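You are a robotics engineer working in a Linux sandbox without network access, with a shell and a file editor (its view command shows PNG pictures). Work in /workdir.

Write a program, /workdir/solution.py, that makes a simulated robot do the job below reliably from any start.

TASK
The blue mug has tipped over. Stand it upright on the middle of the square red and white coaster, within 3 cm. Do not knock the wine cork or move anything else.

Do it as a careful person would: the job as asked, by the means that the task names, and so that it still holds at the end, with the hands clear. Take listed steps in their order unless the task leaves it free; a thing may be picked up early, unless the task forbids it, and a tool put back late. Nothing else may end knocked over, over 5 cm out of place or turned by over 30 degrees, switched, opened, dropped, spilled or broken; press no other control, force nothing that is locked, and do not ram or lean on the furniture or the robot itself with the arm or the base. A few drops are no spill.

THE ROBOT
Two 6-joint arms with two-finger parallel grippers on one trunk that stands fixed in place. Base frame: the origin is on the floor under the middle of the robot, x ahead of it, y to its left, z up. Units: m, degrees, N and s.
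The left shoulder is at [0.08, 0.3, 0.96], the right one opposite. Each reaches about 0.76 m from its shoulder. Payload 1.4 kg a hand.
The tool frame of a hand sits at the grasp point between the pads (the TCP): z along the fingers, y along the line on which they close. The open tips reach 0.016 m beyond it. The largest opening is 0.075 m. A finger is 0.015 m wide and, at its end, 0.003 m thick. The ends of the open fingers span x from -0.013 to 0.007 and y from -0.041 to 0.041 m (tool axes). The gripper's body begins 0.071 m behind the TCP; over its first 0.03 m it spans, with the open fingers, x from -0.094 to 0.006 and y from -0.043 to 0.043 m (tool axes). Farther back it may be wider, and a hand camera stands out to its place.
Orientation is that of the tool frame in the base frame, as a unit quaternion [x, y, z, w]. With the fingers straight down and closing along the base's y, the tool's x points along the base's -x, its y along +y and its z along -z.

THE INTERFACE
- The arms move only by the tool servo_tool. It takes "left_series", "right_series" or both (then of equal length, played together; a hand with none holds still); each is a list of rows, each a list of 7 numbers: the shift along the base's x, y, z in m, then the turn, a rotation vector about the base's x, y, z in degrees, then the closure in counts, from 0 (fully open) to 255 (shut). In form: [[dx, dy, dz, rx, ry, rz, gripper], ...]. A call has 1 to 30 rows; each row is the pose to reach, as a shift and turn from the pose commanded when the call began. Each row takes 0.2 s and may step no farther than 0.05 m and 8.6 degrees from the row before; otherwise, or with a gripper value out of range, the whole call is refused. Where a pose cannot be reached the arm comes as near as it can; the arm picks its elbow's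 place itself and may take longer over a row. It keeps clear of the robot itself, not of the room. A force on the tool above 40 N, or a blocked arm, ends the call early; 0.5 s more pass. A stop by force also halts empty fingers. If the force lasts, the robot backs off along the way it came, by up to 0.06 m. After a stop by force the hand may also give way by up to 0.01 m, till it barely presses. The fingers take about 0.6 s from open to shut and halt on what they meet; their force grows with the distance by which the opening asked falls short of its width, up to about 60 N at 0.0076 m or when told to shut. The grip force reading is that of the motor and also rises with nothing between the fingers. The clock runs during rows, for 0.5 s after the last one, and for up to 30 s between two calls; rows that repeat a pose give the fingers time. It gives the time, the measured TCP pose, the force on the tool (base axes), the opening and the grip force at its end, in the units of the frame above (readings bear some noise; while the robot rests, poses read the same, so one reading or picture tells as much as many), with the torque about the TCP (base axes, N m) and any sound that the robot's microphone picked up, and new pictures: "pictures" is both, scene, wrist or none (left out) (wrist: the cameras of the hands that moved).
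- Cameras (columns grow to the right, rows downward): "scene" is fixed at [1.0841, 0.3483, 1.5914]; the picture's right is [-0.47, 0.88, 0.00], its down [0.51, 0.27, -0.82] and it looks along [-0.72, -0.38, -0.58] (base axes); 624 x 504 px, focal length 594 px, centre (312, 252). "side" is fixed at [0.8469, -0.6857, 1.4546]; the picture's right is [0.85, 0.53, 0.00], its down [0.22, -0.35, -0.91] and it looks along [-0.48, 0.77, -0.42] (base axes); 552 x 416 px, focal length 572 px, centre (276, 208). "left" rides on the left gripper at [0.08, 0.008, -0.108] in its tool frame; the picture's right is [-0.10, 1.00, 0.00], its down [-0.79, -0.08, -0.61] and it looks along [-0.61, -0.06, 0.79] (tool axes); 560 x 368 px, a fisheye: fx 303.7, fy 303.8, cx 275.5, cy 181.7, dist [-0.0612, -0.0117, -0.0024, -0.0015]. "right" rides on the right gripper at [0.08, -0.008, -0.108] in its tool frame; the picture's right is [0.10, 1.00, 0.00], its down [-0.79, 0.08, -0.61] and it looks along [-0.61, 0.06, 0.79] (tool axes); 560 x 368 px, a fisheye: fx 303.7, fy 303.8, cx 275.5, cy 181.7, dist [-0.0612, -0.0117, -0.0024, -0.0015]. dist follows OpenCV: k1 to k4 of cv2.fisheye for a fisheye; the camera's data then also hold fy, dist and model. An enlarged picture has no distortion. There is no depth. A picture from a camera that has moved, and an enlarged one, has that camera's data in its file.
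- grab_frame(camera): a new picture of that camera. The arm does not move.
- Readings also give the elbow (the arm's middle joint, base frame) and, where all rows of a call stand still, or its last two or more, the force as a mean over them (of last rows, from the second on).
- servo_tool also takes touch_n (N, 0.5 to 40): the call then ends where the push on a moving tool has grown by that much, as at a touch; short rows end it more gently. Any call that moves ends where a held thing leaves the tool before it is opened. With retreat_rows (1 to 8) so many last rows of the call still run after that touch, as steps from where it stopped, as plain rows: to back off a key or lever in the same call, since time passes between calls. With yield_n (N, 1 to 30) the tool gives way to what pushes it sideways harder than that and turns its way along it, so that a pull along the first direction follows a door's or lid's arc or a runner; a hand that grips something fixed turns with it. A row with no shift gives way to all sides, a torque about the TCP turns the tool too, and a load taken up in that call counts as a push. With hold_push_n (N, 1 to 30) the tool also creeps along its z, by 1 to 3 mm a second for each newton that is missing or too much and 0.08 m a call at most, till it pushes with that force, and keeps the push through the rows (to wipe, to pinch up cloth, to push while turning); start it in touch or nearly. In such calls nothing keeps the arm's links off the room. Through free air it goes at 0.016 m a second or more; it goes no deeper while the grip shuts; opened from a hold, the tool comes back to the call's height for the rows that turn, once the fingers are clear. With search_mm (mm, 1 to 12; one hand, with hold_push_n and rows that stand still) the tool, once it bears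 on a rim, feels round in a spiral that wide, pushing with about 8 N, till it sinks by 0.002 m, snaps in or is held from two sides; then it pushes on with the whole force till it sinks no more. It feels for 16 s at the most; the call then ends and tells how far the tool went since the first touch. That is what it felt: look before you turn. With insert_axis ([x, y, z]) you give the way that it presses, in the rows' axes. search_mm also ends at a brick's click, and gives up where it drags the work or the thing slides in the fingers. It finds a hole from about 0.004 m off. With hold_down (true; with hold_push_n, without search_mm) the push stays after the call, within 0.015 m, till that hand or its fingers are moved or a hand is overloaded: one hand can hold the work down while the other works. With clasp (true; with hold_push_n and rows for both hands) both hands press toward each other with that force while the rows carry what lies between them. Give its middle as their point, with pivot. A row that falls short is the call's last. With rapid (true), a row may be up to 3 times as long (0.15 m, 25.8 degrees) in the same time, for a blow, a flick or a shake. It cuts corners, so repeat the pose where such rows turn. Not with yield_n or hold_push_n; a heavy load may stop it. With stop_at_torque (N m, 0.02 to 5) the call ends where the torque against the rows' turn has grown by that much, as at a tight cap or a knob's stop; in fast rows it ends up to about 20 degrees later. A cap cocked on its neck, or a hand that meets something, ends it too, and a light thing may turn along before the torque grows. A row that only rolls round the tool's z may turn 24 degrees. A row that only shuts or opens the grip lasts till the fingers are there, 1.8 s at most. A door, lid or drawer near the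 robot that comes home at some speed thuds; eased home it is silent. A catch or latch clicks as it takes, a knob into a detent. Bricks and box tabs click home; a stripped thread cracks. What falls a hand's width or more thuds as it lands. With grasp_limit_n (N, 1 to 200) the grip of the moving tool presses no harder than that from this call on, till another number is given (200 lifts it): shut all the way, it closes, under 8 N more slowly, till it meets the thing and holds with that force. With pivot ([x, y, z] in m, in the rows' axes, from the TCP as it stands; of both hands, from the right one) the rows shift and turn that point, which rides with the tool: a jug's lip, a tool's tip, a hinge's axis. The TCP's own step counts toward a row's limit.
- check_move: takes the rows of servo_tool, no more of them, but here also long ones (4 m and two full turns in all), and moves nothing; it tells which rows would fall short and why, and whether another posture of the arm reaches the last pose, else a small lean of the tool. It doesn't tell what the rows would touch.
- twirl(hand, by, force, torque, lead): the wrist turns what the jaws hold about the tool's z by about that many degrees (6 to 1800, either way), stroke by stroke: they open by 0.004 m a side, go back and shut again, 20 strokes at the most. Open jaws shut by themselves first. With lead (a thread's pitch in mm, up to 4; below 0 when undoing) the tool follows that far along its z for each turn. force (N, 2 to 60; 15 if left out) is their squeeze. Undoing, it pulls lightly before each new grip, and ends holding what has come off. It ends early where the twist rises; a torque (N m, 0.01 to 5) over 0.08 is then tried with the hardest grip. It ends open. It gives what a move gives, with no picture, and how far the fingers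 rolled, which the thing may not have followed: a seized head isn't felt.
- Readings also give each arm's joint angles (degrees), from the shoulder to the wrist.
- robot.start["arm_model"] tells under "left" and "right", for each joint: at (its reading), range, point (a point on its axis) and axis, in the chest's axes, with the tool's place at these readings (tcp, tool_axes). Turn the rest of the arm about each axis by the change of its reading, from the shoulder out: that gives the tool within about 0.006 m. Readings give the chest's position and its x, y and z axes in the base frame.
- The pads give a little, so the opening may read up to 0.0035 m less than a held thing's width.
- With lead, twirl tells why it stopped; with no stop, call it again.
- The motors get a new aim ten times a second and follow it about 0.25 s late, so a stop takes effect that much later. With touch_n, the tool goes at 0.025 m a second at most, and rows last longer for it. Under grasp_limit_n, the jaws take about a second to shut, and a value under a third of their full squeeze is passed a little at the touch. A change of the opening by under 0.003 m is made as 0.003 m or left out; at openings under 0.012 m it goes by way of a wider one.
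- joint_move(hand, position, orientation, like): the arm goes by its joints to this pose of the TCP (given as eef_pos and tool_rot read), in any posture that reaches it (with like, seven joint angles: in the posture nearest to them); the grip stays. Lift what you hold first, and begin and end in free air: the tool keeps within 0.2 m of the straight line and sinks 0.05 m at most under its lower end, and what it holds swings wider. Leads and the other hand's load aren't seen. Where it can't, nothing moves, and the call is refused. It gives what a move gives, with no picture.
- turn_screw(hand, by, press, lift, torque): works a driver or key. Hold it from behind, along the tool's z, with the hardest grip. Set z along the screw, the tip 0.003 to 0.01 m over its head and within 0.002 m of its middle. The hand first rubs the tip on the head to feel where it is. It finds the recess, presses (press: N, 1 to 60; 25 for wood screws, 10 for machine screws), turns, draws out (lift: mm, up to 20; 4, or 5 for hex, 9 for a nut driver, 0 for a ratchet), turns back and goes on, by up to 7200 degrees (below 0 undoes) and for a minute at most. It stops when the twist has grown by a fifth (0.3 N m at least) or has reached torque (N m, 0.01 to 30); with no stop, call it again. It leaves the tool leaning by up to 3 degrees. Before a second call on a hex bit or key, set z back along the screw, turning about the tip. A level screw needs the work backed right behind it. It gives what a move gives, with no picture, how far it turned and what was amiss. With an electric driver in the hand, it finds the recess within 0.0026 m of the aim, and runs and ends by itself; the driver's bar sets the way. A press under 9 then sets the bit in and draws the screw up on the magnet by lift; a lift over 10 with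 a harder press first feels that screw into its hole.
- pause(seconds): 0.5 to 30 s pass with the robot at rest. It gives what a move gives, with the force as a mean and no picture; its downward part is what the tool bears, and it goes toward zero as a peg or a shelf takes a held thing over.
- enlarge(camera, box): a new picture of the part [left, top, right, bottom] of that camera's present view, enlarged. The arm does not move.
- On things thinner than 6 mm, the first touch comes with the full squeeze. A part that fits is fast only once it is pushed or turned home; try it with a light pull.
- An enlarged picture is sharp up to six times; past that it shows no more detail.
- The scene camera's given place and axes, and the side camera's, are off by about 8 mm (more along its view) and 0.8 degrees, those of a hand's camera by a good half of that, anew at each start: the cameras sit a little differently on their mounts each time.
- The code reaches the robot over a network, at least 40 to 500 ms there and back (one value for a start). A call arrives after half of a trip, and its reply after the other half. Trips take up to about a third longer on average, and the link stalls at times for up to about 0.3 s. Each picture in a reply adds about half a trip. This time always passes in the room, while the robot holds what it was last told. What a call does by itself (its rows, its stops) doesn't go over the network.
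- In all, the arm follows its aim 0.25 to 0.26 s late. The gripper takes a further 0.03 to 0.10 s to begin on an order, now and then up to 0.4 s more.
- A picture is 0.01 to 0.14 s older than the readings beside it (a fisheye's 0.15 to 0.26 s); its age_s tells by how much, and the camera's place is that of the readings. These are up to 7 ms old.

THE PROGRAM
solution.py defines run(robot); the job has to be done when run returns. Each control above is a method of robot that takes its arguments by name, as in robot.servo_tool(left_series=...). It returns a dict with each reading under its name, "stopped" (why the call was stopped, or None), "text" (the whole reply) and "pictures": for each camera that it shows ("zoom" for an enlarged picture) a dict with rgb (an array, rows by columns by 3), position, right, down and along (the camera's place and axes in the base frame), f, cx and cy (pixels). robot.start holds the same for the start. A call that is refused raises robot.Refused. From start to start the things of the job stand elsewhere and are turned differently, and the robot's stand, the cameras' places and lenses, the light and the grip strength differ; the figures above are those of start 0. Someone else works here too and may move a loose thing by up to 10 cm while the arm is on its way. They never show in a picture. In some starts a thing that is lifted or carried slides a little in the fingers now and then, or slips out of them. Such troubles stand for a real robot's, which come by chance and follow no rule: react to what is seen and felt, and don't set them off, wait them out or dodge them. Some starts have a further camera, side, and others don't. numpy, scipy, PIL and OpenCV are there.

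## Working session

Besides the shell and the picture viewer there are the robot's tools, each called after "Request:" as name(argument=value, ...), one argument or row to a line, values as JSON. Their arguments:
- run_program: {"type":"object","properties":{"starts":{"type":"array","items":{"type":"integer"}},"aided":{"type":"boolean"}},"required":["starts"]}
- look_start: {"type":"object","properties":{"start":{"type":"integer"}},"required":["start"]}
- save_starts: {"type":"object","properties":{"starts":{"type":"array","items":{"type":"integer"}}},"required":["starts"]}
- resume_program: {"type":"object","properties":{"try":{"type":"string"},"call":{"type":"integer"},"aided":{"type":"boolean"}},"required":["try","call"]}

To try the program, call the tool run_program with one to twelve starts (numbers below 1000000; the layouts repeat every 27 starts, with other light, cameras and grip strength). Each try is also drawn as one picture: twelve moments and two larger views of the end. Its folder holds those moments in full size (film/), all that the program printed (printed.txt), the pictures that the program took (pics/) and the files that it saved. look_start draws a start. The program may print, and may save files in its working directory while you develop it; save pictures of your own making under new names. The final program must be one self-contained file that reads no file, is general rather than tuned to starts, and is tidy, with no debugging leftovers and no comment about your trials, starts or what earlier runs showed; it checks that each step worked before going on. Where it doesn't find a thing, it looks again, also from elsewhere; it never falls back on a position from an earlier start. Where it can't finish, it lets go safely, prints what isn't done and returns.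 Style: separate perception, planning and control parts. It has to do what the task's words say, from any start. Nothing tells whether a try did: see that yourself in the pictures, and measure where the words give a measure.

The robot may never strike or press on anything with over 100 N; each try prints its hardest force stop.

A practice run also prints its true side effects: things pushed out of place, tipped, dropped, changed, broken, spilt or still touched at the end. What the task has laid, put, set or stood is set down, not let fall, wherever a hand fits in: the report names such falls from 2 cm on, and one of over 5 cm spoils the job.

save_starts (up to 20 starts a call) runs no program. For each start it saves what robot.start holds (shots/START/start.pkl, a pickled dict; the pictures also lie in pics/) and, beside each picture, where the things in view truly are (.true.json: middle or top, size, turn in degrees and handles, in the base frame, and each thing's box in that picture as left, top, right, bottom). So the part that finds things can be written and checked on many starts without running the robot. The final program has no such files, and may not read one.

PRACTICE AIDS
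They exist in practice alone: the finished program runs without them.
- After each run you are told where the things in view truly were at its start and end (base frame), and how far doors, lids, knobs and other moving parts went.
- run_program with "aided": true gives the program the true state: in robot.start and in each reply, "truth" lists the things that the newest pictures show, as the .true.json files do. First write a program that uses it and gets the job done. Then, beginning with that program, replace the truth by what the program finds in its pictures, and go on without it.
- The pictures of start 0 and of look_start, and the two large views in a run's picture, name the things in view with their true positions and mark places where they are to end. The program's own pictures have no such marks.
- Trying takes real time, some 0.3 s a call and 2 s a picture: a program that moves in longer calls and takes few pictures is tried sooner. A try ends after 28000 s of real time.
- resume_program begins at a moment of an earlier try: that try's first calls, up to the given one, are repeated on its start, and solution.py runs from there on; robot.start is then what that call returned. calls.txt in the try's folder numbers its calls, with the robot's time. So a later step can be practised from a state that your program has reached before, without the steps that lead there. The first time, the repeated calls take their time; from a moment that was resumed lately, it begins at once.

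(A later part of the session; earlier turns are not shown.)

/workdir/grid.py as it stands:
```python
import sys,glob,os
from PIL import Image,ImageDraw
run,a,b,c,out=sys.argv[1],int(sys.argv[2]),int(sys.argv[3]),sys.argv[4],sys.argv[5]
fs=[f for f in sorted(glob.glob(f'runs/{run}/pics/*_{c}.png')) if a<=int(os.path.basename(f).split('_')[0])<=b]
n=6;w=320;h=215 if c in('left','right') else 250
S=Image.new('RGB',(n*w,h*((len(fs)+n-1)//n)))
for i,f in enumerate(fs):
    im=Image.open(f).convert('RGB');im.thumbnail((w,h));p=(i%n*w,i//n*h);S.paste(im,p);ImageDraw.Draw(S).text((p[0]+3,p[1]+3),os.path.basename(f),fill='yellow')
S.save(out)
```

View /tmp/a.png

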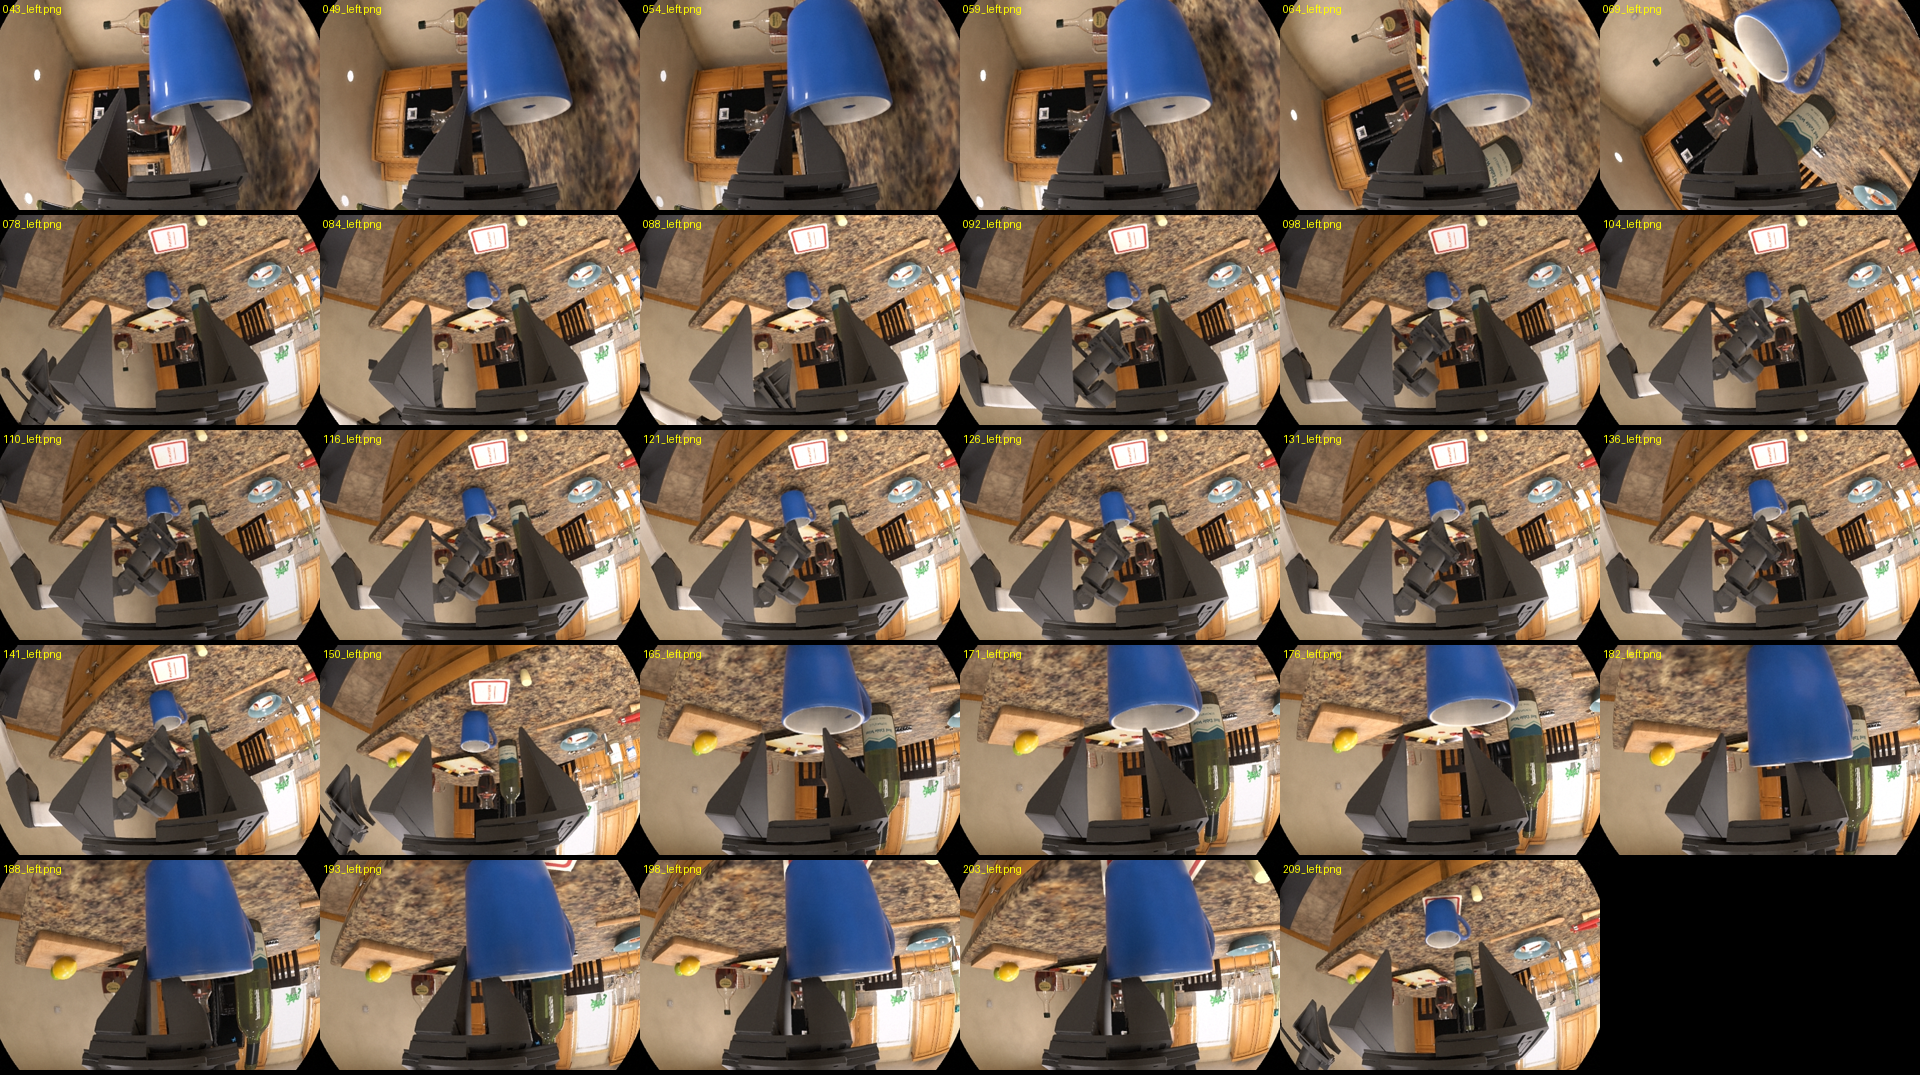

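View /tmp/b.png

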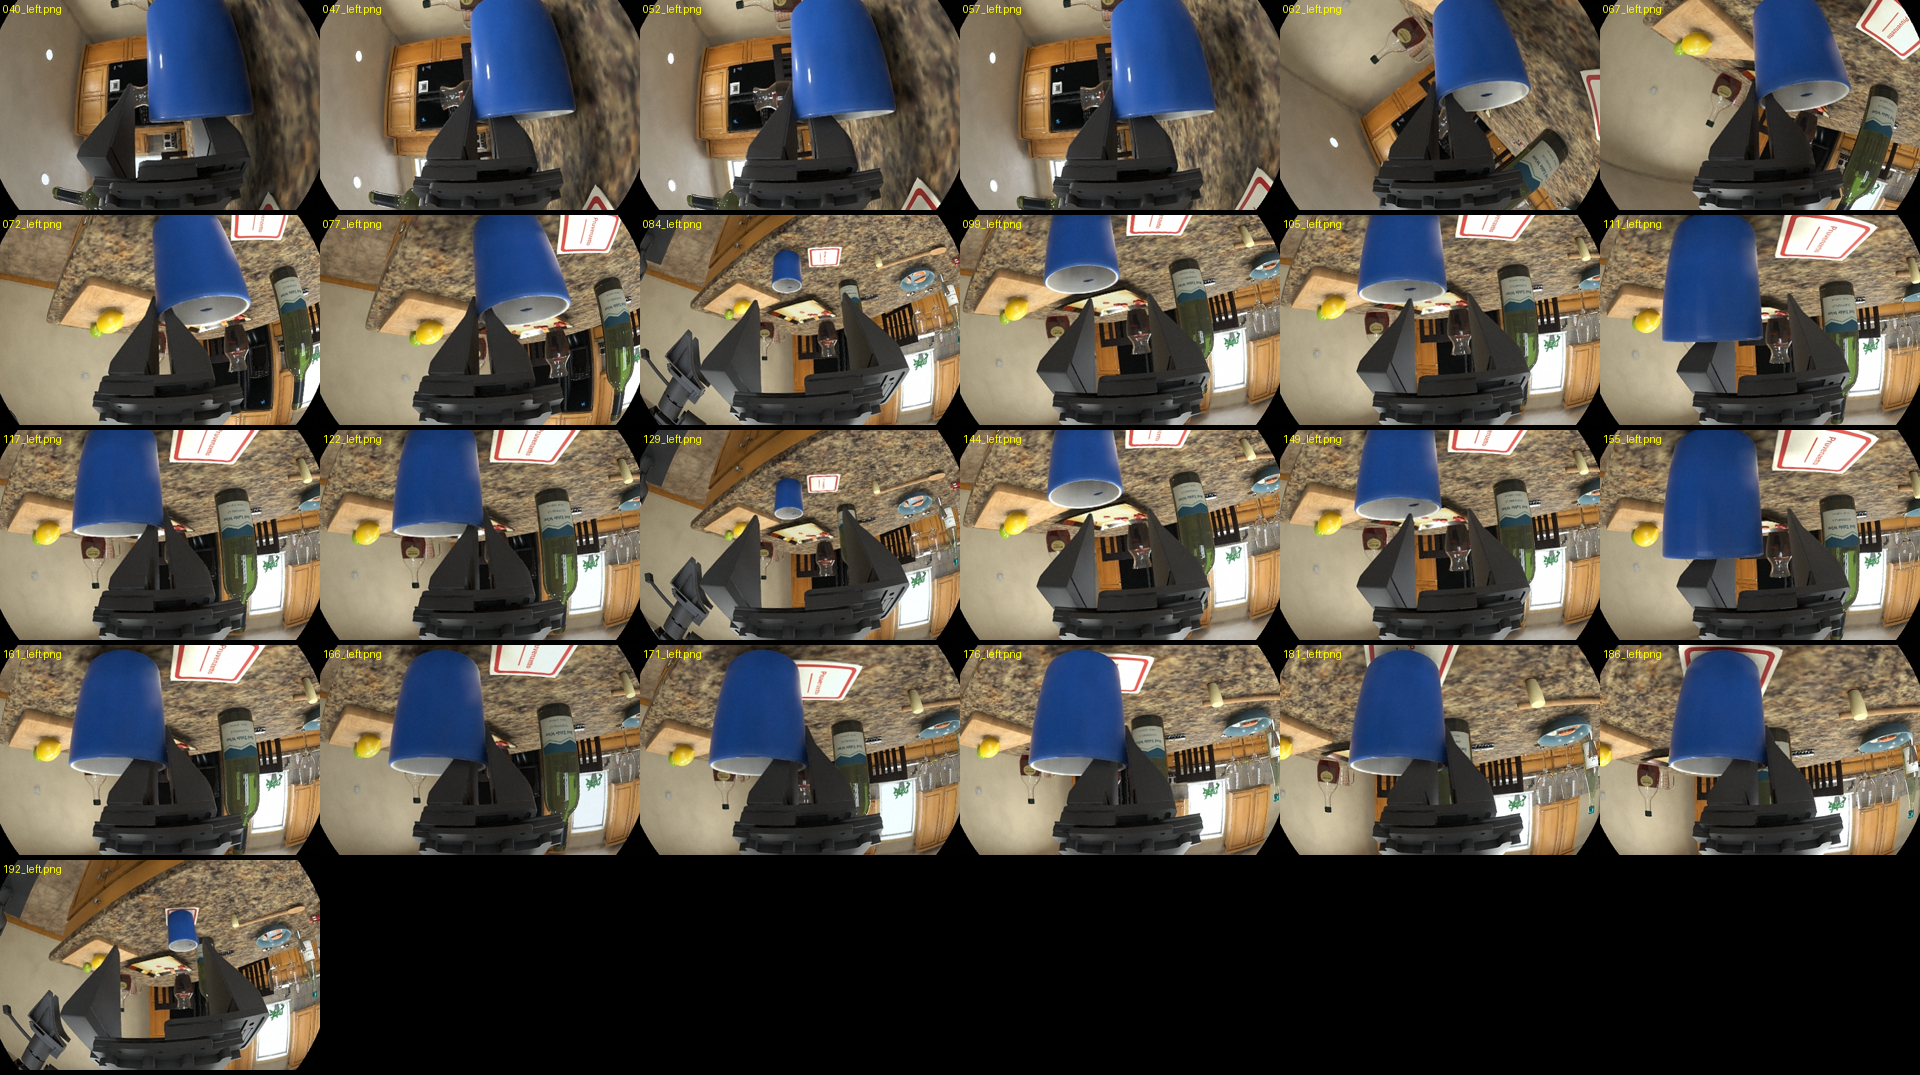

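View /tmp/c.png

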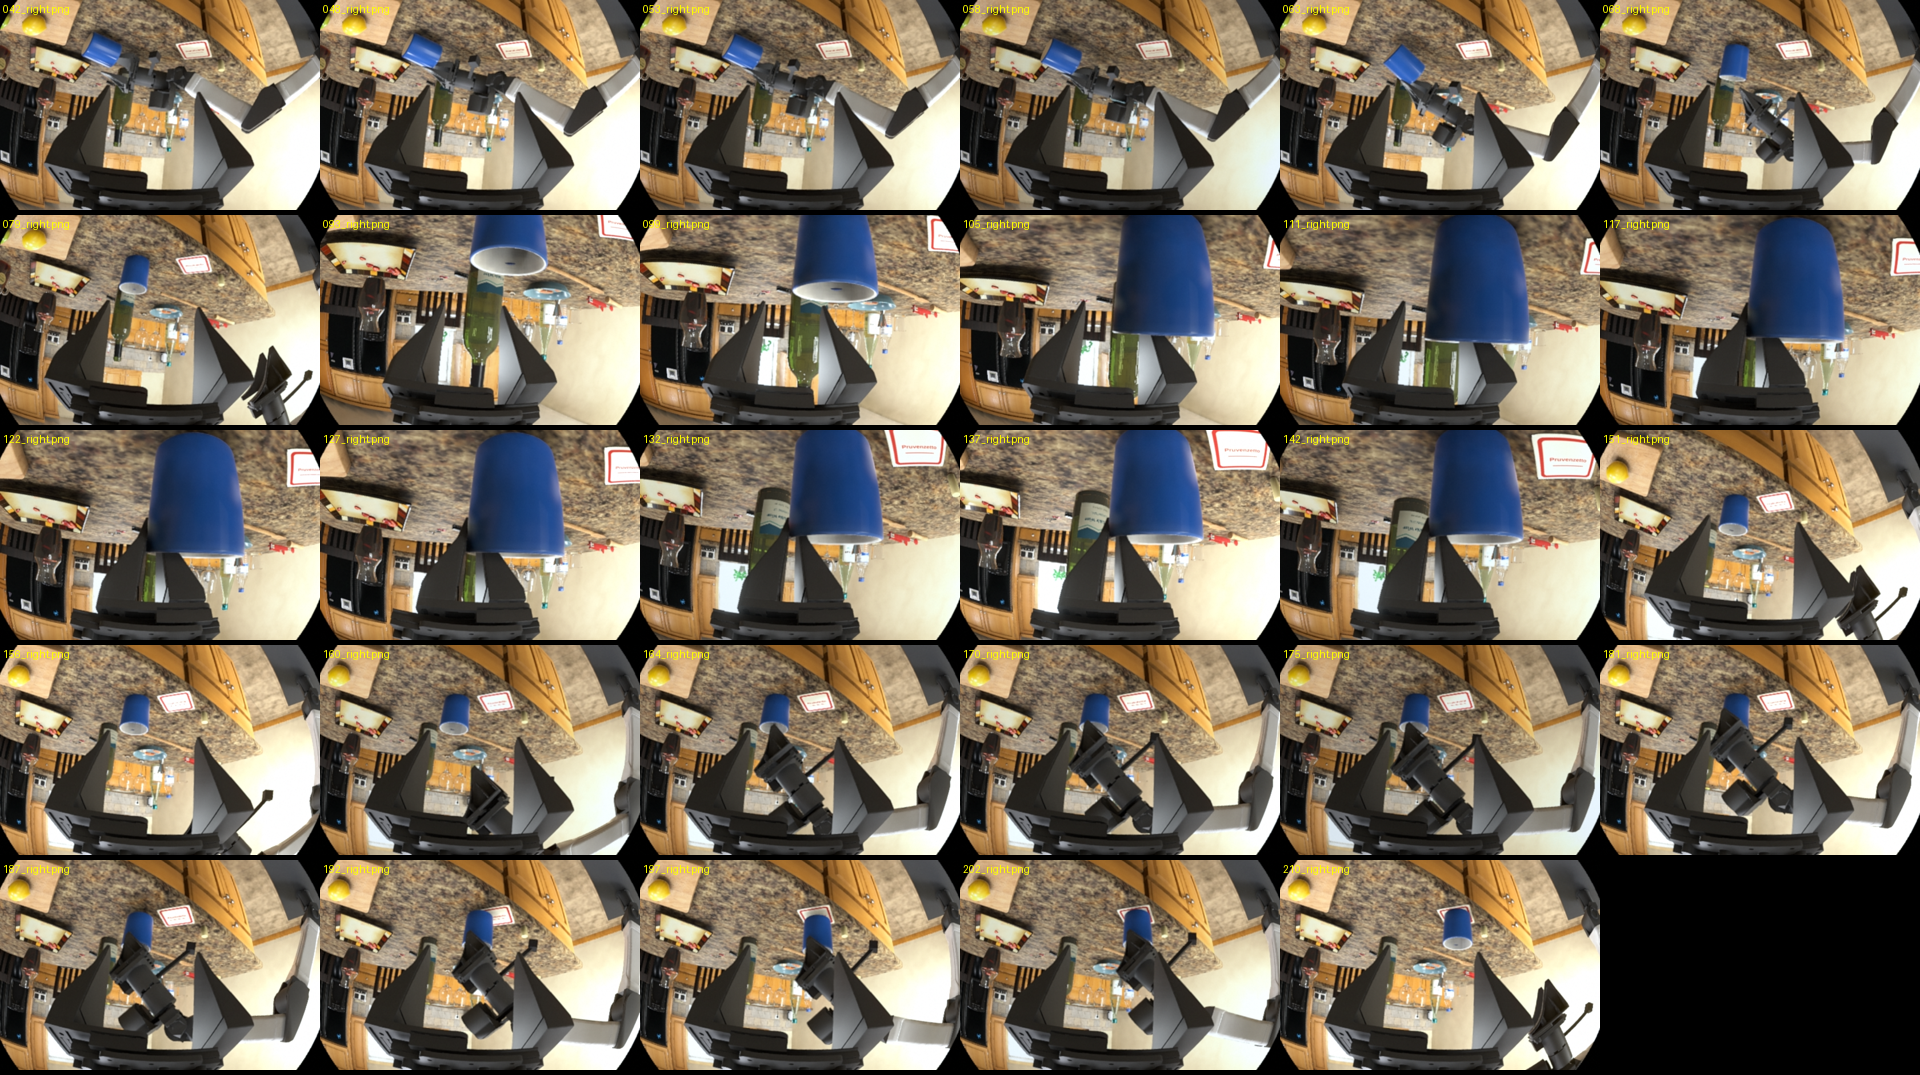

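Request:
run_program(
  starts=[1024,1025,1026,48213,137911,250467,391208,512733,640019,777451,868302,954126],
)

```text
start 1024: the program ran to its end; ended at 98 s after 131 calls; force stops 0; side effects: none; picture: runs/017_start1024/film.png
truly, at the start (base frame, m): mug middle [0.618, -0.093, 0.931], turned -8.0 degrees; coaster middle [0.482, 0.105, 0.901], turned -73.0 degrees; wine cork middle [0.431, 0.226, 0.919], turned -157.0 degrees; lemon middle [0.562, -0.31, 0.95], turned -112.0 degrees; wooden board middle [0.57, -0.37, 0.911], turned -90.0 degrees; lime middle [0.577, -0.45, 0.945], turned -62.0 degrees; serving drawer middle [0.626, -0.185, 0.761], slid to 0.0 (shut 0.0, open 0.4); bar drawer middle [0.626, 0.5, 0.762], slid to 0.0 (shut 0.0, open 0.4); wooden spoon middle [0.702, 0.35, 0.908], turned 92.0 degrees
truly, at the end (base frame, m): mug middle [0.495, 0.111, 0.949], turned 31.0 degrees; coaster middle [0.482, 0.105, 0.901], turned -73.0 degrees; wine cork middle [0.431, 0.226, 0.919], turned -157.0 degrees; lemon middle [0.562, -0.31, 0.95], turned -112.0 degrees; wooden board middle [0.57, -0.37, 0.911], turned -90.0 degrees
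truly, parts that move: serving drawer slides from 0 (shut) to 400 (open) mm: 0 at the start, 0 to 0 on the way, 0 at the end; bar drawer slides from 0 (shut) to 400 (open) mm: 0 at the start, 0 to 0 on the way, 0 at the end; corkscrew worm turns from 0 (shut) to 90 (open) degrees: -0 at the start, -0 to -0 on the way, -0 at the end; corkscrew lever turns from 0 (shut) to 130 (open) degrees: 0 at the start, 0 to 0 on the way, 0 at the end
The mug stands on the middle of the coaster.

start 1025: the program ran to its end; ended at 119 s after 97 calls; force stops 0; side effects: none; picture: runs/017_start1025/film.png
truly, at the start (base frame, m): mug middle [0.618, -0.093, 0.931], turned -8.0 degrees; coaster middle [0.486, 0.22, 0.901], turned 47.0 degrees; wine cork middle [0.599, 0.335, 0.919], turned -15.0 degrees; lemon middle [0.562, -0.31, 0.95], turned -112.0 degrees; wooden board middle [0.57, -0.37, 0.911], turned -90.0 degrees; lime middle [0.577, -0.45, 0.945], turned -62.0 degrees; serving drawer middle [0.626, -0.185, 0.761], slid to 0.0 (shut 0.0, open 0.4); bar drawer middle [0.626, 0.5, 0.762], slid to 0.0 (shut 0.0, open 0.4); wooden spoon middle [0.702, 0.35, 0.908], turned 92.0 degrees
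truly, at the end (base frame, m): mug middle [0.498, 0.224, 0.949], turned 23.0 degrees; coaster middle [0.486, 0.22, 0.901], turned 47.0 degrees; wine cork middle [0.599, 0.335, 0.919], turned -15.0 degrees; lemon middle [0.562, -0.31, 0.95], turned -112.0 degrees
truly, parts that move: serving drawer slides from 0 (shut) to 400 (open) mm: 0 at the start, 0 to 0 on the way, 0 at the end; bar drawer slides from 0 (shut) to 400 (open) mm: 0 at the start, 0 to 0 on the way, 0 at the end; corkscrew worm turns from 0 (shut) to 90 (open) degrees: -0 at the start, -0 to -0 on the way, -0 at the end; corkscrew lever turns from 0 (shut) to 130 (open) degrees: 0 at the start, 0 to 0 on the way, 0 at the end
The mug stands on the middle of the coaster.

start 1026: the program ran to its end; ended at 70 s after 90 calls; force stops 0; side effects: none; picture: runs/017_start1026/film.png
truly, at the start (base frame, m): mug middle [0.618, -0.093, 0.931], turned -8.0 degrees; coaster middle [0.473, 0.121, 0.901], turned 43.0 degrees; wine cork middle [0.588, 0.265, 0.919], turned 58.0 degrees; lemon middle [0.562, -0.31, 0.95], turned -112.0 degrees; wooden board middle [0.57, -0.37, 0.911], turned -90.0 degrees; lime middle [0.577, -0.45, 0.945], turned -62.0 degrees; serving drawer middle [0.626, -0.185, 0.761], slid to 0.0 (shut 0.0, open 0.4); bar drawer middle [0.626, 0.5, 0.762], slid to 0.0 (shut 0.0, open 0.4); wooden spoon middle [0.702, 0.35, 0.908], turned 92.0 degrees
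truly, at the end (base frame, m): mug middle [0.487, 0.12, 0.949], turned 1.0 degrees; coaster middle [0.473, 0.121, 0.901], turned 43.0 degrees; wine cork middle [0.588, 0.265, 0.919], turned 58.0 degrees; lemon middle [0.562, -0.31, 0.95], turned -112.0 degrees; wooden board middle [0.57, -0.37, 0.911], turned -90.0 degrees
truly, parts that move: serving drawer slides from 0 (shut) to 400 (open) mm: 0 at the start, 0 to 0 on the way, 0 at the end; bar drawer slides from 0 (shut) to 400 (open) mm: 0 at the start, 0 to 0 on the way, 0 at the end; corkscrew worm turns from 0 (shut) to 90 (open) degrees: -0 at the start, -0 to -0 on the way, -0 at the end; corkscrew lever turns from 0 (shut) to 130 (open) degrees: 0 at the start, 0 to 0 on the way, 0 at the end
The mug stands on the middle of the coaster.

start 48213: the program ran to its end; ended at 80 s after 91 calls; force stops 0; side effects: none; picture: runs/017_start48213/film.png
truly, at the start (base frame, m): mug middle [0.618, -0.043, 0.931], turned -8.0 degrees; coaster middle [0.536, 0.123, 0.901], turned -148.0 degrees; wine cork middle [0.556, 0.412, 0.919], turned -87.0 degrees; lemon middle [0.562, -0.26, 0.95], turned -112.0 degrees; wooden board middle [0.57, -0.32, 0.911], turned -90.0 degrees; lime middle [0.577, -0.4, 0.945], turned -62.0 degrees; serving drawer middle [0.626, -0.135, 0.761], slid to 0.0 (shut 0.0, open 0.4); wooden spoon middle [0.702, 0.4, 0.908], turned 92.0 degrees; bar drawer middle [0.626, 0.55, 0.762], slid to 0.0 (shut 0.0, open 0.4)
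truly, at the end (base frame, m): mug middle [0.553, 0.118, 0.949], turned 1.0 degrees; coaster middle [0.536, 0.123, 0.901], turned -148.0 degrees; wine cork middle [0.556, 0.412, 0.919], turned -87.0 degrees; lemon middle [0.562, -0.26, 0.95], turned -112.0 degrees; wooden board middle [0.57, -0.32, 0.911], turned -90.0 degrees; lime middle [0.577, -0.4, 0.945], turned -62.0 degrees
truly, parts that move: serving drawer slides from 0 (shut) to 400 (open) mm: 0 at the start, 0 to 0 on the way, 0 at the end; bar drawer slides from 0 (shut) to 400 (open) mm: 0 at the start, 0 to 0 on the way, 0 at the end; corkscrew worm turns from 0 (shut) to 90 (open) degrees: -0 at the start, -0 to -0 on the way, -0 at the end; corkscrew lever turns from 0 (shut) to 130 (open) degrees: 0 at the start, 0 to 0 on the way, 0 at the end
The mug stands on the middle of the coaster.

start 137911: the program ran to its end; ended at 67 s after 85 calls; force stops 0; side effects: none; picture: runs/017_start137911/film.png
truly, at the start (base frame, m): mug middle [0.618, -0.043, 0.931], turned -8.0 degrees; coaster middle [0.45, 0.139, 0.901], turned 5.0 degrees; wine cork middle [0.559, 0.268, 0.919], turned -143.0 degrees; lemon middle [0.562, -0.26, 0.95], turned -112.0 degrees; wooden board middle [0.57, -0.32, 0.911], turned -90.0 degrees; lime middle [0.577, -0.4, 0.945], turned -62.0 degrees; serving drawer middle [0.626, -0.135, 0.761], slid to 0.0 (shut 0.0, open 0.4); wooden spoon middle [0.702, 0.4, 0.908], turned 92.0 degrees; bar drawer middle [0.626, 0.55, 0.762], slid to 0.0 (shut 0.0, open 0.4)
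truly, at the end (base frame, m): mug middle [0.466, 0.134, 0.949], turned -12.0 degrees; coaster middle [0.45, 0.139, 0.901], turned 5.0 degrees; wine cork middle [0.559, 0.268, 0.919], turned -143.0 degrees; lemon middle [0.562, -0.26, 0.95], turned -112.0 degrees; wooden board middle [0.57, -0.32, 0.911], turned -90.0 degrees; lime middle [0.577, -0.4, 0.945], turned -62.0 degrees
truly, parts that move: serving drawer slides from 0 (shut) to 400 (open) mm: 0 at the start, 0 to 0 on the way, 0 at the end; bar drawer slides from 0 (shut) to 400 (open) mm: 0 at the start, 0 to 0 on the way, 0 at the end; corkscrew worm turns from 0 (shut) to 90 (open) degrees: -0 at the start, -0 to -0 on the way, -0 at the end; corkscrew lever turns from 0 (shut) to 130 (open) degrees: 0 at the start, 0 to 0 on the way, 0 at the end
The mug stands on the middle of the coaster.

start 250467: the program ran to its end; ended at 92 s after 90 calls; force stops 0; side effects: none; picture: runs/017_start250467/film.png
truly, at the start (base frame, m): mug middle [0.618, -0.093, 0.931], turned -8.0 degrees; coaster middle [0.458, 0.062, 0.901], turned 93.0 degrees; wine cork middle [0.621, 0.199, 0.919], turned -87.0 degrees; lemon middle [0.562, -0.31, 0.95], turned -112.0 degrees; wooden board middle [0.57, -0.37, 0.911], turned -90.0 degrees; lime middle [0.577, -0.45, 0.945], turned -62.0 degrees; serving drawer middle [0.626, -0.185, 0.761], slid to 0.0 (shut 0.0, open 0.4); bar drawer middle [0.626, 0.5, 0.762], slid to 0.0 (shut 0.0, open 0.4); wooden spoon middle [0.702, 0.35, 0.908], turned 92.0 degrees
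truly, at the end (base frame, m): mug middle [0.474, 0.055, 0.949], turned -17.0 degrees; coaster middle [0.458, 0.062, 0.901], turned 93.0 degrees; wine cork middle [0.621, 0.199, 0.919], turned -87.0 degrees; lemon middle [0.562, -0.31, 0.95], turned -112.0 degrees; wooden board middle [0.57, -0.37, 0.911], turned -90.0 degrees
truly, parts that move: serving drawer slides from 0 (shut) to 400 (open) mm: 0 at the start, 0 to 0 on the way, 0 at the end; bar drawer slides from 0 (shut) to 400 (open) mm: 0 at the start, 0 to 0 on the way, 0 at the end; corkscrew worm turns from 0 (shut) to 90 (open) degrees: -0 at the start, -0 to -0 on the way, -0 at the end; corkscrew lever turns from 0 (shut) to 130 (open) degrees: 0 at the start, 0 to 0 on the way, 0 at the end
The mug stands on the middle of the coaster.

start 391208: the program ran to its end; ended at 98 s after 99 calls; force stops 0; side effects: none; picture: runs/017_start391208/film.png
truly, at the start (base frame, m): mug middle [0.568, -0.093, 0.931], turned -8.0 degrees; coaster middle [0.418, 0.226, 0.901], turned -145.0 degrees; wine cork middle [0.509, 0.426, 0.919], turned 96.0 degrees; lemon middle [0.512, -0.31, 0.95], turned -112.0 degrees; wooden board middle [0.52, -0.37, 0.911], turned -90.0 degrees; lime middle [0.527, -0.45, 0.945], turned -62.0 degrees; serving drawer middle [0.576, -0.185, 0.761], slid to 0.0 (shut 0.0, open 0.4); wooden spoon middle [0.652, 0.35, 0.908], turned 92.0 degrees; bar drawer middle [0.576, 0.5, 0.762], slid to 0.0 (shut 0.0, open 0.4)
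truly, at the end (base frame, m): mug middle [0.428, 0.235, 0.949], turned 24.0 degrees; coaster middle [0.418, 0.226, 0.901], turned -145.0 degrees; wine cork middle [0.509, 0.426, 0.919], turned 96.0 degrees; lemon middle [0.512, -0.31, 0.95], turned -112.0 degrees; wooden board middle [0.52, -0.37, 0.911], turned -90.0 degrees
truly, parts that move: serving drawer slides from 0 (shut) to 400 (open) mm: 0 at the start, 0 to 0 on the way, 0 at the end; bar drawer slides from 0 (shut) to 400 (open) mm: 0 at the start, 0 to 0 on the way, 0 at the end; corkscrew worm turns from 0 (shut) to 90 (open) degrees: -0 at the start, -0 to -0 on the way, -0 at the end; corkscrew lever turns from 0 (shut) to 130 (open) degrees: 0 at the start, 0 to 0 on the way, 0 at the end
The mug stands on the middle of the coaster.

start 512733: the program ran to its end; ended at 113 s after 101 calls; force stops 0; side effects: none; picture: runs/017_start512733/film.png
truly, at the start (base frame, m): mug middle [0.618, -0.093, 0.931], turned -8.0 degrees; coaster middle [0.462, 0.35, 0.901], turned 137.0 degrees; wine cork middle [0.63, 0.513, 0.919], turned -48.0 degrees; lemon middle [0.562, -0.31, 0.95], turned -112.0 degrees; wooden board middle [0.57, -0.37, 0.911], turned -90.0 degrees; lime middle [0.577, -0.45, 0.945], turned -62.0 degrees; serving drawer middle [0.626, -0.185, 0.761], slid to 0.0 (shut 0.0, open 0.4); bar drawer middle [0.626, 0.5, 0.762], slid to 0.0 (shut 0.0, open 0.4); wooden spoon middle [0.702, 0.35, 0.908], turned 92.0 degrees
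truly, at the end (base frame, m): mug middle [0.474, 0.357, 0.949], turned 39.0 degrees; coaster middle [0.462, 0.35, 0.901], turned 137.0 degrees; wine cork middle [0.63, 0.513, 0.919], turned -48.0 degrees; lemon middle [0.562, -0.31, 0.95], turned -112.0 degrees
truly, parts that move: serving drawer slides from 0 (shut) to 400 (open) mm: 0 at the start, 0 to 0 on the way, 0 at the end; bar drawer slides from 0 (shut) to 400 (open) mm: 0 at the start, 0 to 0 on the way, 0 at the end; corkscrew worm turns from 0 (shut) to 90 (open) degrees: -0 at the start, -0 to -0 on the way, -0 at the end
The mug stands on the middle of the coaster.

start 640019: the program ran to its end; ended at 69 s after 84 calls; force stops 0; side effects: none; picture: runs/017_start640019/film.png
truly, at the start (base frame, m): mug middle [0.56, -0.087, 0.931], turned -11.0 degrees; coaster middle [0.538, -0.011, 0.901], turned 16.0 degrees; wine cork middle [0.546, 0.297, 0.919], turned 15.0 degrees; lemon middle [0.512, -0.31, 0.95], turned -112.0 degrees; wooden board middle [0.52, -0.37, 0.911], turned -90.0 degrees; lime middle [0.527, -0.45, 0.945], turned -62.0 degrees; serving drawer middle [0.576, -0.185, 0.761], slid to 0.0 (shut 0.0, open 0.4); wooden spoon middle [0.652, 0.35, 0.908], turned 92.0 degrees; bar drawer middle [0.576, 0.5, 0.762], slid to 0.0 (shut 0.0, open 0.4)
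truly, at the end (base frame, m): mug middle [0.562, -0.032, 0.949], turned -23.0 degrees; coaster middle [0.548, -0.023, 0.901], turned 24.0 degrees; wine cork middle [0.546, 0.297, 0.919], turned 15.0 degrees; lemon middle [0.512, -0.31, 0.95], turned -112.0 degrees; wooden board middle [0.52, -0.37, 0.911], turned -90.0 degrees; lime middle [0.527, -0.45, 0.945], turned -62.0 degrees
truly, parts that move: serving drawer slides from 0 (shut) to 400 (open) mm: 0 at the start, 0 to 0 on the way, 0 at the end; bar drawer slides from 0 (shut) to 400 (open) mm: 0 at the start, 0 to 0 on the way, 0 at the end; corkscrew worm turns from 0 (shut) to 90 (open) degrees: -0 at the start, -0 to -0 on the way, -0 at the end; corkscrew lever turns from 0 (shut) to 130 (open) degrees: 0 at the start, 0 to 0 on the way, 0 at the end
The mug stands on the middle of the coaster.

start 777451: the program ran to its end; ended at 81 s after 92 calls; force stops 0; side effects: none; picture: runs/017_start777451/film.png
truly, at the start (base frame, m): mug middle [0.618, -0.093, 0.931], turned -8.0 degrees; coaster middle [0.619, 0.064, 0.901], turned 78.0 degrees; wine cork middle [0.6, 0.277, 0.919], turned -15.0 degrees; lemon middle [0.562, -0.31, 0.95], turned -112.0 degrees; wooden board middle [0.57, -0.37, 0.911], turned -90.0 degrees; lime middle [0.577, -0.45, 0.945], turned -62.0 degrees; serving drawer middle [0.626, -0.185, 0.761], slid to 0.0 (shut 0.0, open 0.4); bar drawer middle [0.626, 0.5, 0.762], slid to 0.0 (shut 0.0, open 0.4); wooden spoon middle [0.702, 0.35, 0.908], turned 92.0 degrees
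truly, at the end (base frame, m): mug middle [0.638, 0.055, 0.949], turned -15.0 degrees; coaster middle [0.619, 0.064, 0.901], turned 78.0 degrees; wine cork middle [0.6, 0.277, 0.919], turned -15.0 degrees; lemon middle [0.562, -0.31, 0.95], turned -112.0 degrees; wooden board middle [0.57, -0.37, 0.911], turned -90.0 degrees; lime middle [0.577, -0.45, 0.945], turned -62.0 degrees
truly, parts that move: serving drawer slides from 0 (shut) to 400 (open) mm: 0 at the start, 0 to 0 on the way, 0 at the end; bar drawer slides from 0 (shut) to 400 (open) mm: 0 at the start, 0 to 0 on the way, 0 at the end; corkscrew worm turns from 0 (shut) to 90 (open) degrees: -0 at the start, -0 to -0 on the way, -0 at the end; corkscrew lever turns from 0 (shut) to 130 (open) degrees: 0 at the start, 0 to 0 on the way, 0 at the end
The mug stands on the middle of the coaster.

start 868302: the program ran to its end; ended at 64 s after 95 calls; force stops 0; side effects: none; picture: runs/017_start868302/film.png
truly, at the start (base frame, m): mug middle [0.618, -0.043, 0.931], turned -8.0 degrees; coaster middle [0.546, 0.323, 0.901], turned -47.0 degrees; wine cork middle [0.478, 0.433, 0.919], turned 52.0 degrees; wooden board middle [0.57, -0.32, 0.911], turned -90.0 degrees; lemon middle [0.562, -0.26, 0.95], turned -112.0 degrees; lime middle [0.577, -0.4, 0.945], turned -62.0 degrees; serving drawer middle [0.626, -0.135, 0.761], slid to 0.0 (shut 0.0, open 0.4); wooden spoon middle [0.702, 0.4, 0.908], turned 92.0 degrees; bar drawer middle [0.626, 0.55, 0.762], slid to 0.0 (shut 0.0, open 0.4)
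truly, at the end (base frame, m): mug middle [0.557, 0.325, 0.949], turned 14.0 degrees; coaster middle [0.546, 0.323, 0.901], turned -47.0 degrees; wine cork middle [0.478, 0.433, 0.919], turned 52.0 degrees; lemon middle [0.562, -0.26, 0.95], turned -112.0 degrees; wooden board middle [0.57, -0.32, 0.911], turned -90.0 degrees
truly, parts that move: serving drawer slides from 0 (shut) to 400 (open) mm: 0 at the start, 0 to 0 on the way, 0 at the end; bar drawer slides from 0 (shut) to 400 (open) mm: 0 at the start, 0 to 0 on the way, 0 at the end; corkscrew worm turns from 0 (shut) to 90 (open) degrees: -0 at the start, -0 to -0 on the way, -0 at the end; corkscrew lever turns from 0 (shut) to 130 (open) degrees: 0 at the start, 0 to 0 on the way, 0 at the end
The mug stands on the middle of the coaster.

start 954126: the program ran to its end; ended at 89 s after 89 calls; force stops 0; side effects: none; picture: runs/017_start954126/film.png
truly, at the start (base frame, m): mug middle [0.618, -0.093, 0.931], turned -8.0 degrees; coaster middle [0.473, 0.121, 0.901], turned 43.0 degrees; wine cork middle [0.588, 0.265, 0.919], turned 58.0 degrees; lemon middle [0.562, -0.31, 0.95], turned -112.0 degrees; wooden board middle [0.57, -0.37, 0.911], turned -90.0 degrees; lime middle [0.577, -0.45, 0.945], turned -62.0 degrees; serving drawer middle [0.626, -0.185, 0.761], slid to 0.0 (shut 0.0, open 0.4); bar drawer middle [0.626, 0.5, 0.762], slid to 0.0 (shut 0.0, open 0.4); wooden spoon middle [0.702, 0.35, 0.908], turned 92.0 degrees
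truly, at the end (base frame, m): mug middle [0.485, 0.121, 0.949], turned 0.0 degrees; coaster middle [0.473, 0.121, 0.901], turned 43.0 degrees; wine cork middle [0.588, 0.265, 0.919], turned 58.0 degrees; lemon middle [0.562, -0.31, 0.95], turned -112.0 degrees; wooden board middle [0.57, -0.37, 0.911], turned -90.0 degrees
truly, parts that move: serving drawer slides from 0 (shut) to 400 (open) mm: 0 at the start, 0 to 0 on the way, 0 at the end; bar drawer slides from 0 (shut) to 400 (open) mm: 0 at the start, 0 to 0 on the way, 0 at the end; corkscrew worm turns from 0 (shut) to 90 (open) degrees: -0 at the start, -0 to -0 on the way, -0 at the end; corkscrew lever turns from 0 (shut) to 130 (open) degrees: 0 at the start, 0 to 0 on the way, 0 at the end
The mug stands on the middle of the coaster.
```

View /workdir/runs/017_start640019/film.png

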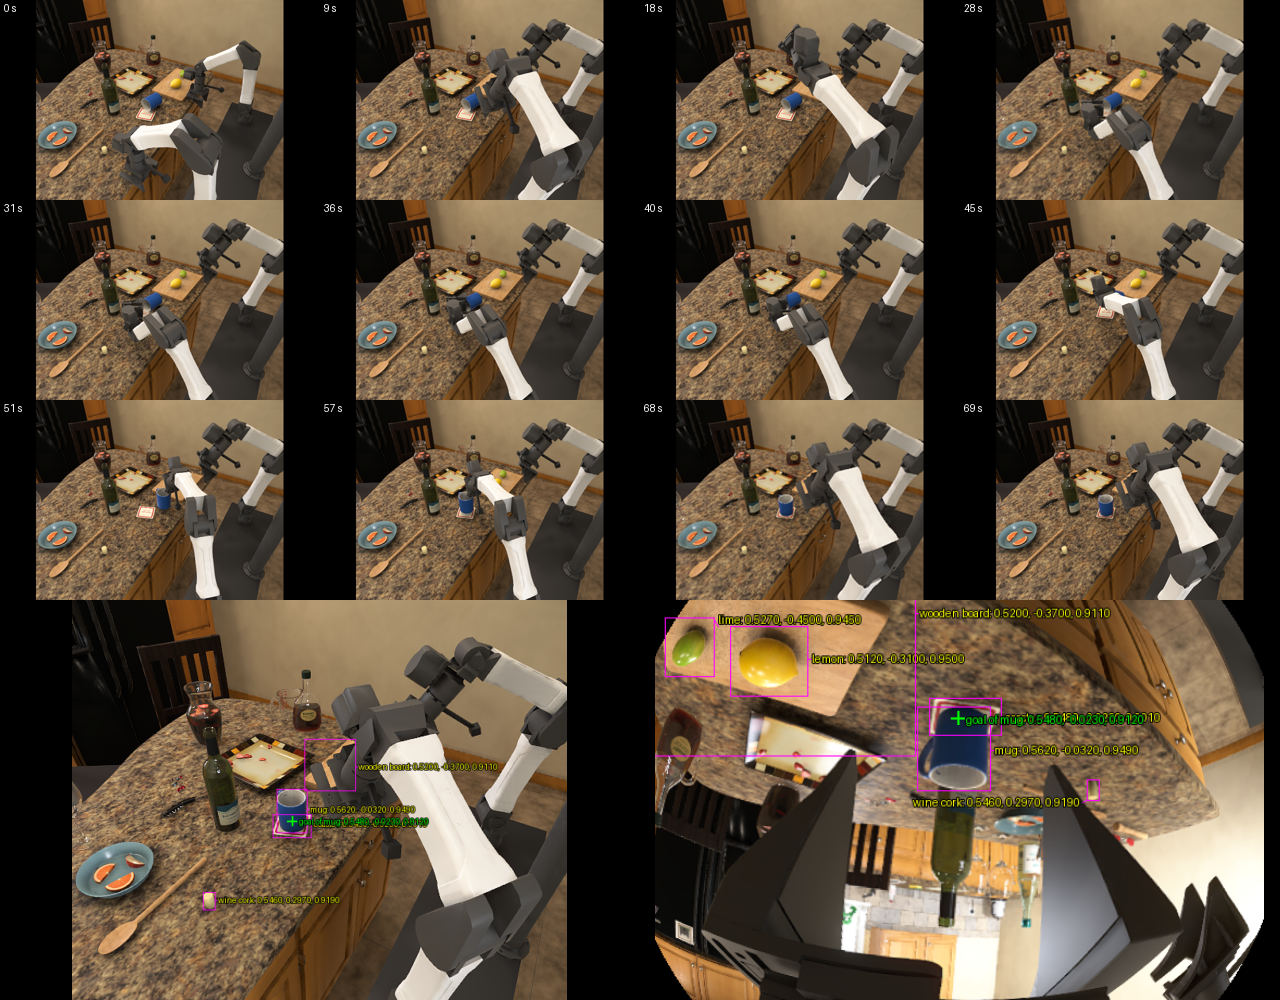

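```bash
cd /workdir && python3 grid.py 017_start640019 0 220 left /tmp/a.png; python3 grid.py 017_start640019 0 220 side /tmp/b.png; python3 grid.py 017_start1024 35 220 left /tmp/c.png; ls runs/017_start640019/pics | grep png | tr '\n' ' '
```

```text
000_left.png 000_right.png 000_scene.png 000_side.png 006_scene.png 007_side.png 008_left.png 009_right.png 012_scene.png 013_side.png 014_right.png 016_scene.png 017_side.png 018_right.png 021_scene.png 022_side.png 023_right.png 024_left.png 026_scene.png 027_side.png 028_right.png 029_left.png 031_scene.png 032_side.png 033_right.png 034_left.png 036_scene.png 037_side.png 038_right.png 039_left.png 042_scene.png 043_side.png 044_right.png 045_left.png 047_scene.png 048_side.png 049_right.png 050_left.png 052_scene.png 053_side.png 054_right.png 055_left.png 057_scene.png 058_side.png 059_right.png 060_left.png 062_scene.png 063_side.png 064_right.png 065_left.png 067_scene.png 068_side.png 069_right.png 070_left.png 072_scene.png 073_side.png 074_right.png 075_left.png 077_scene.png 078_side.png 079_right.png 080_left.png 085_scene.png 086_side.png 087_left.png 088_right.png 
```

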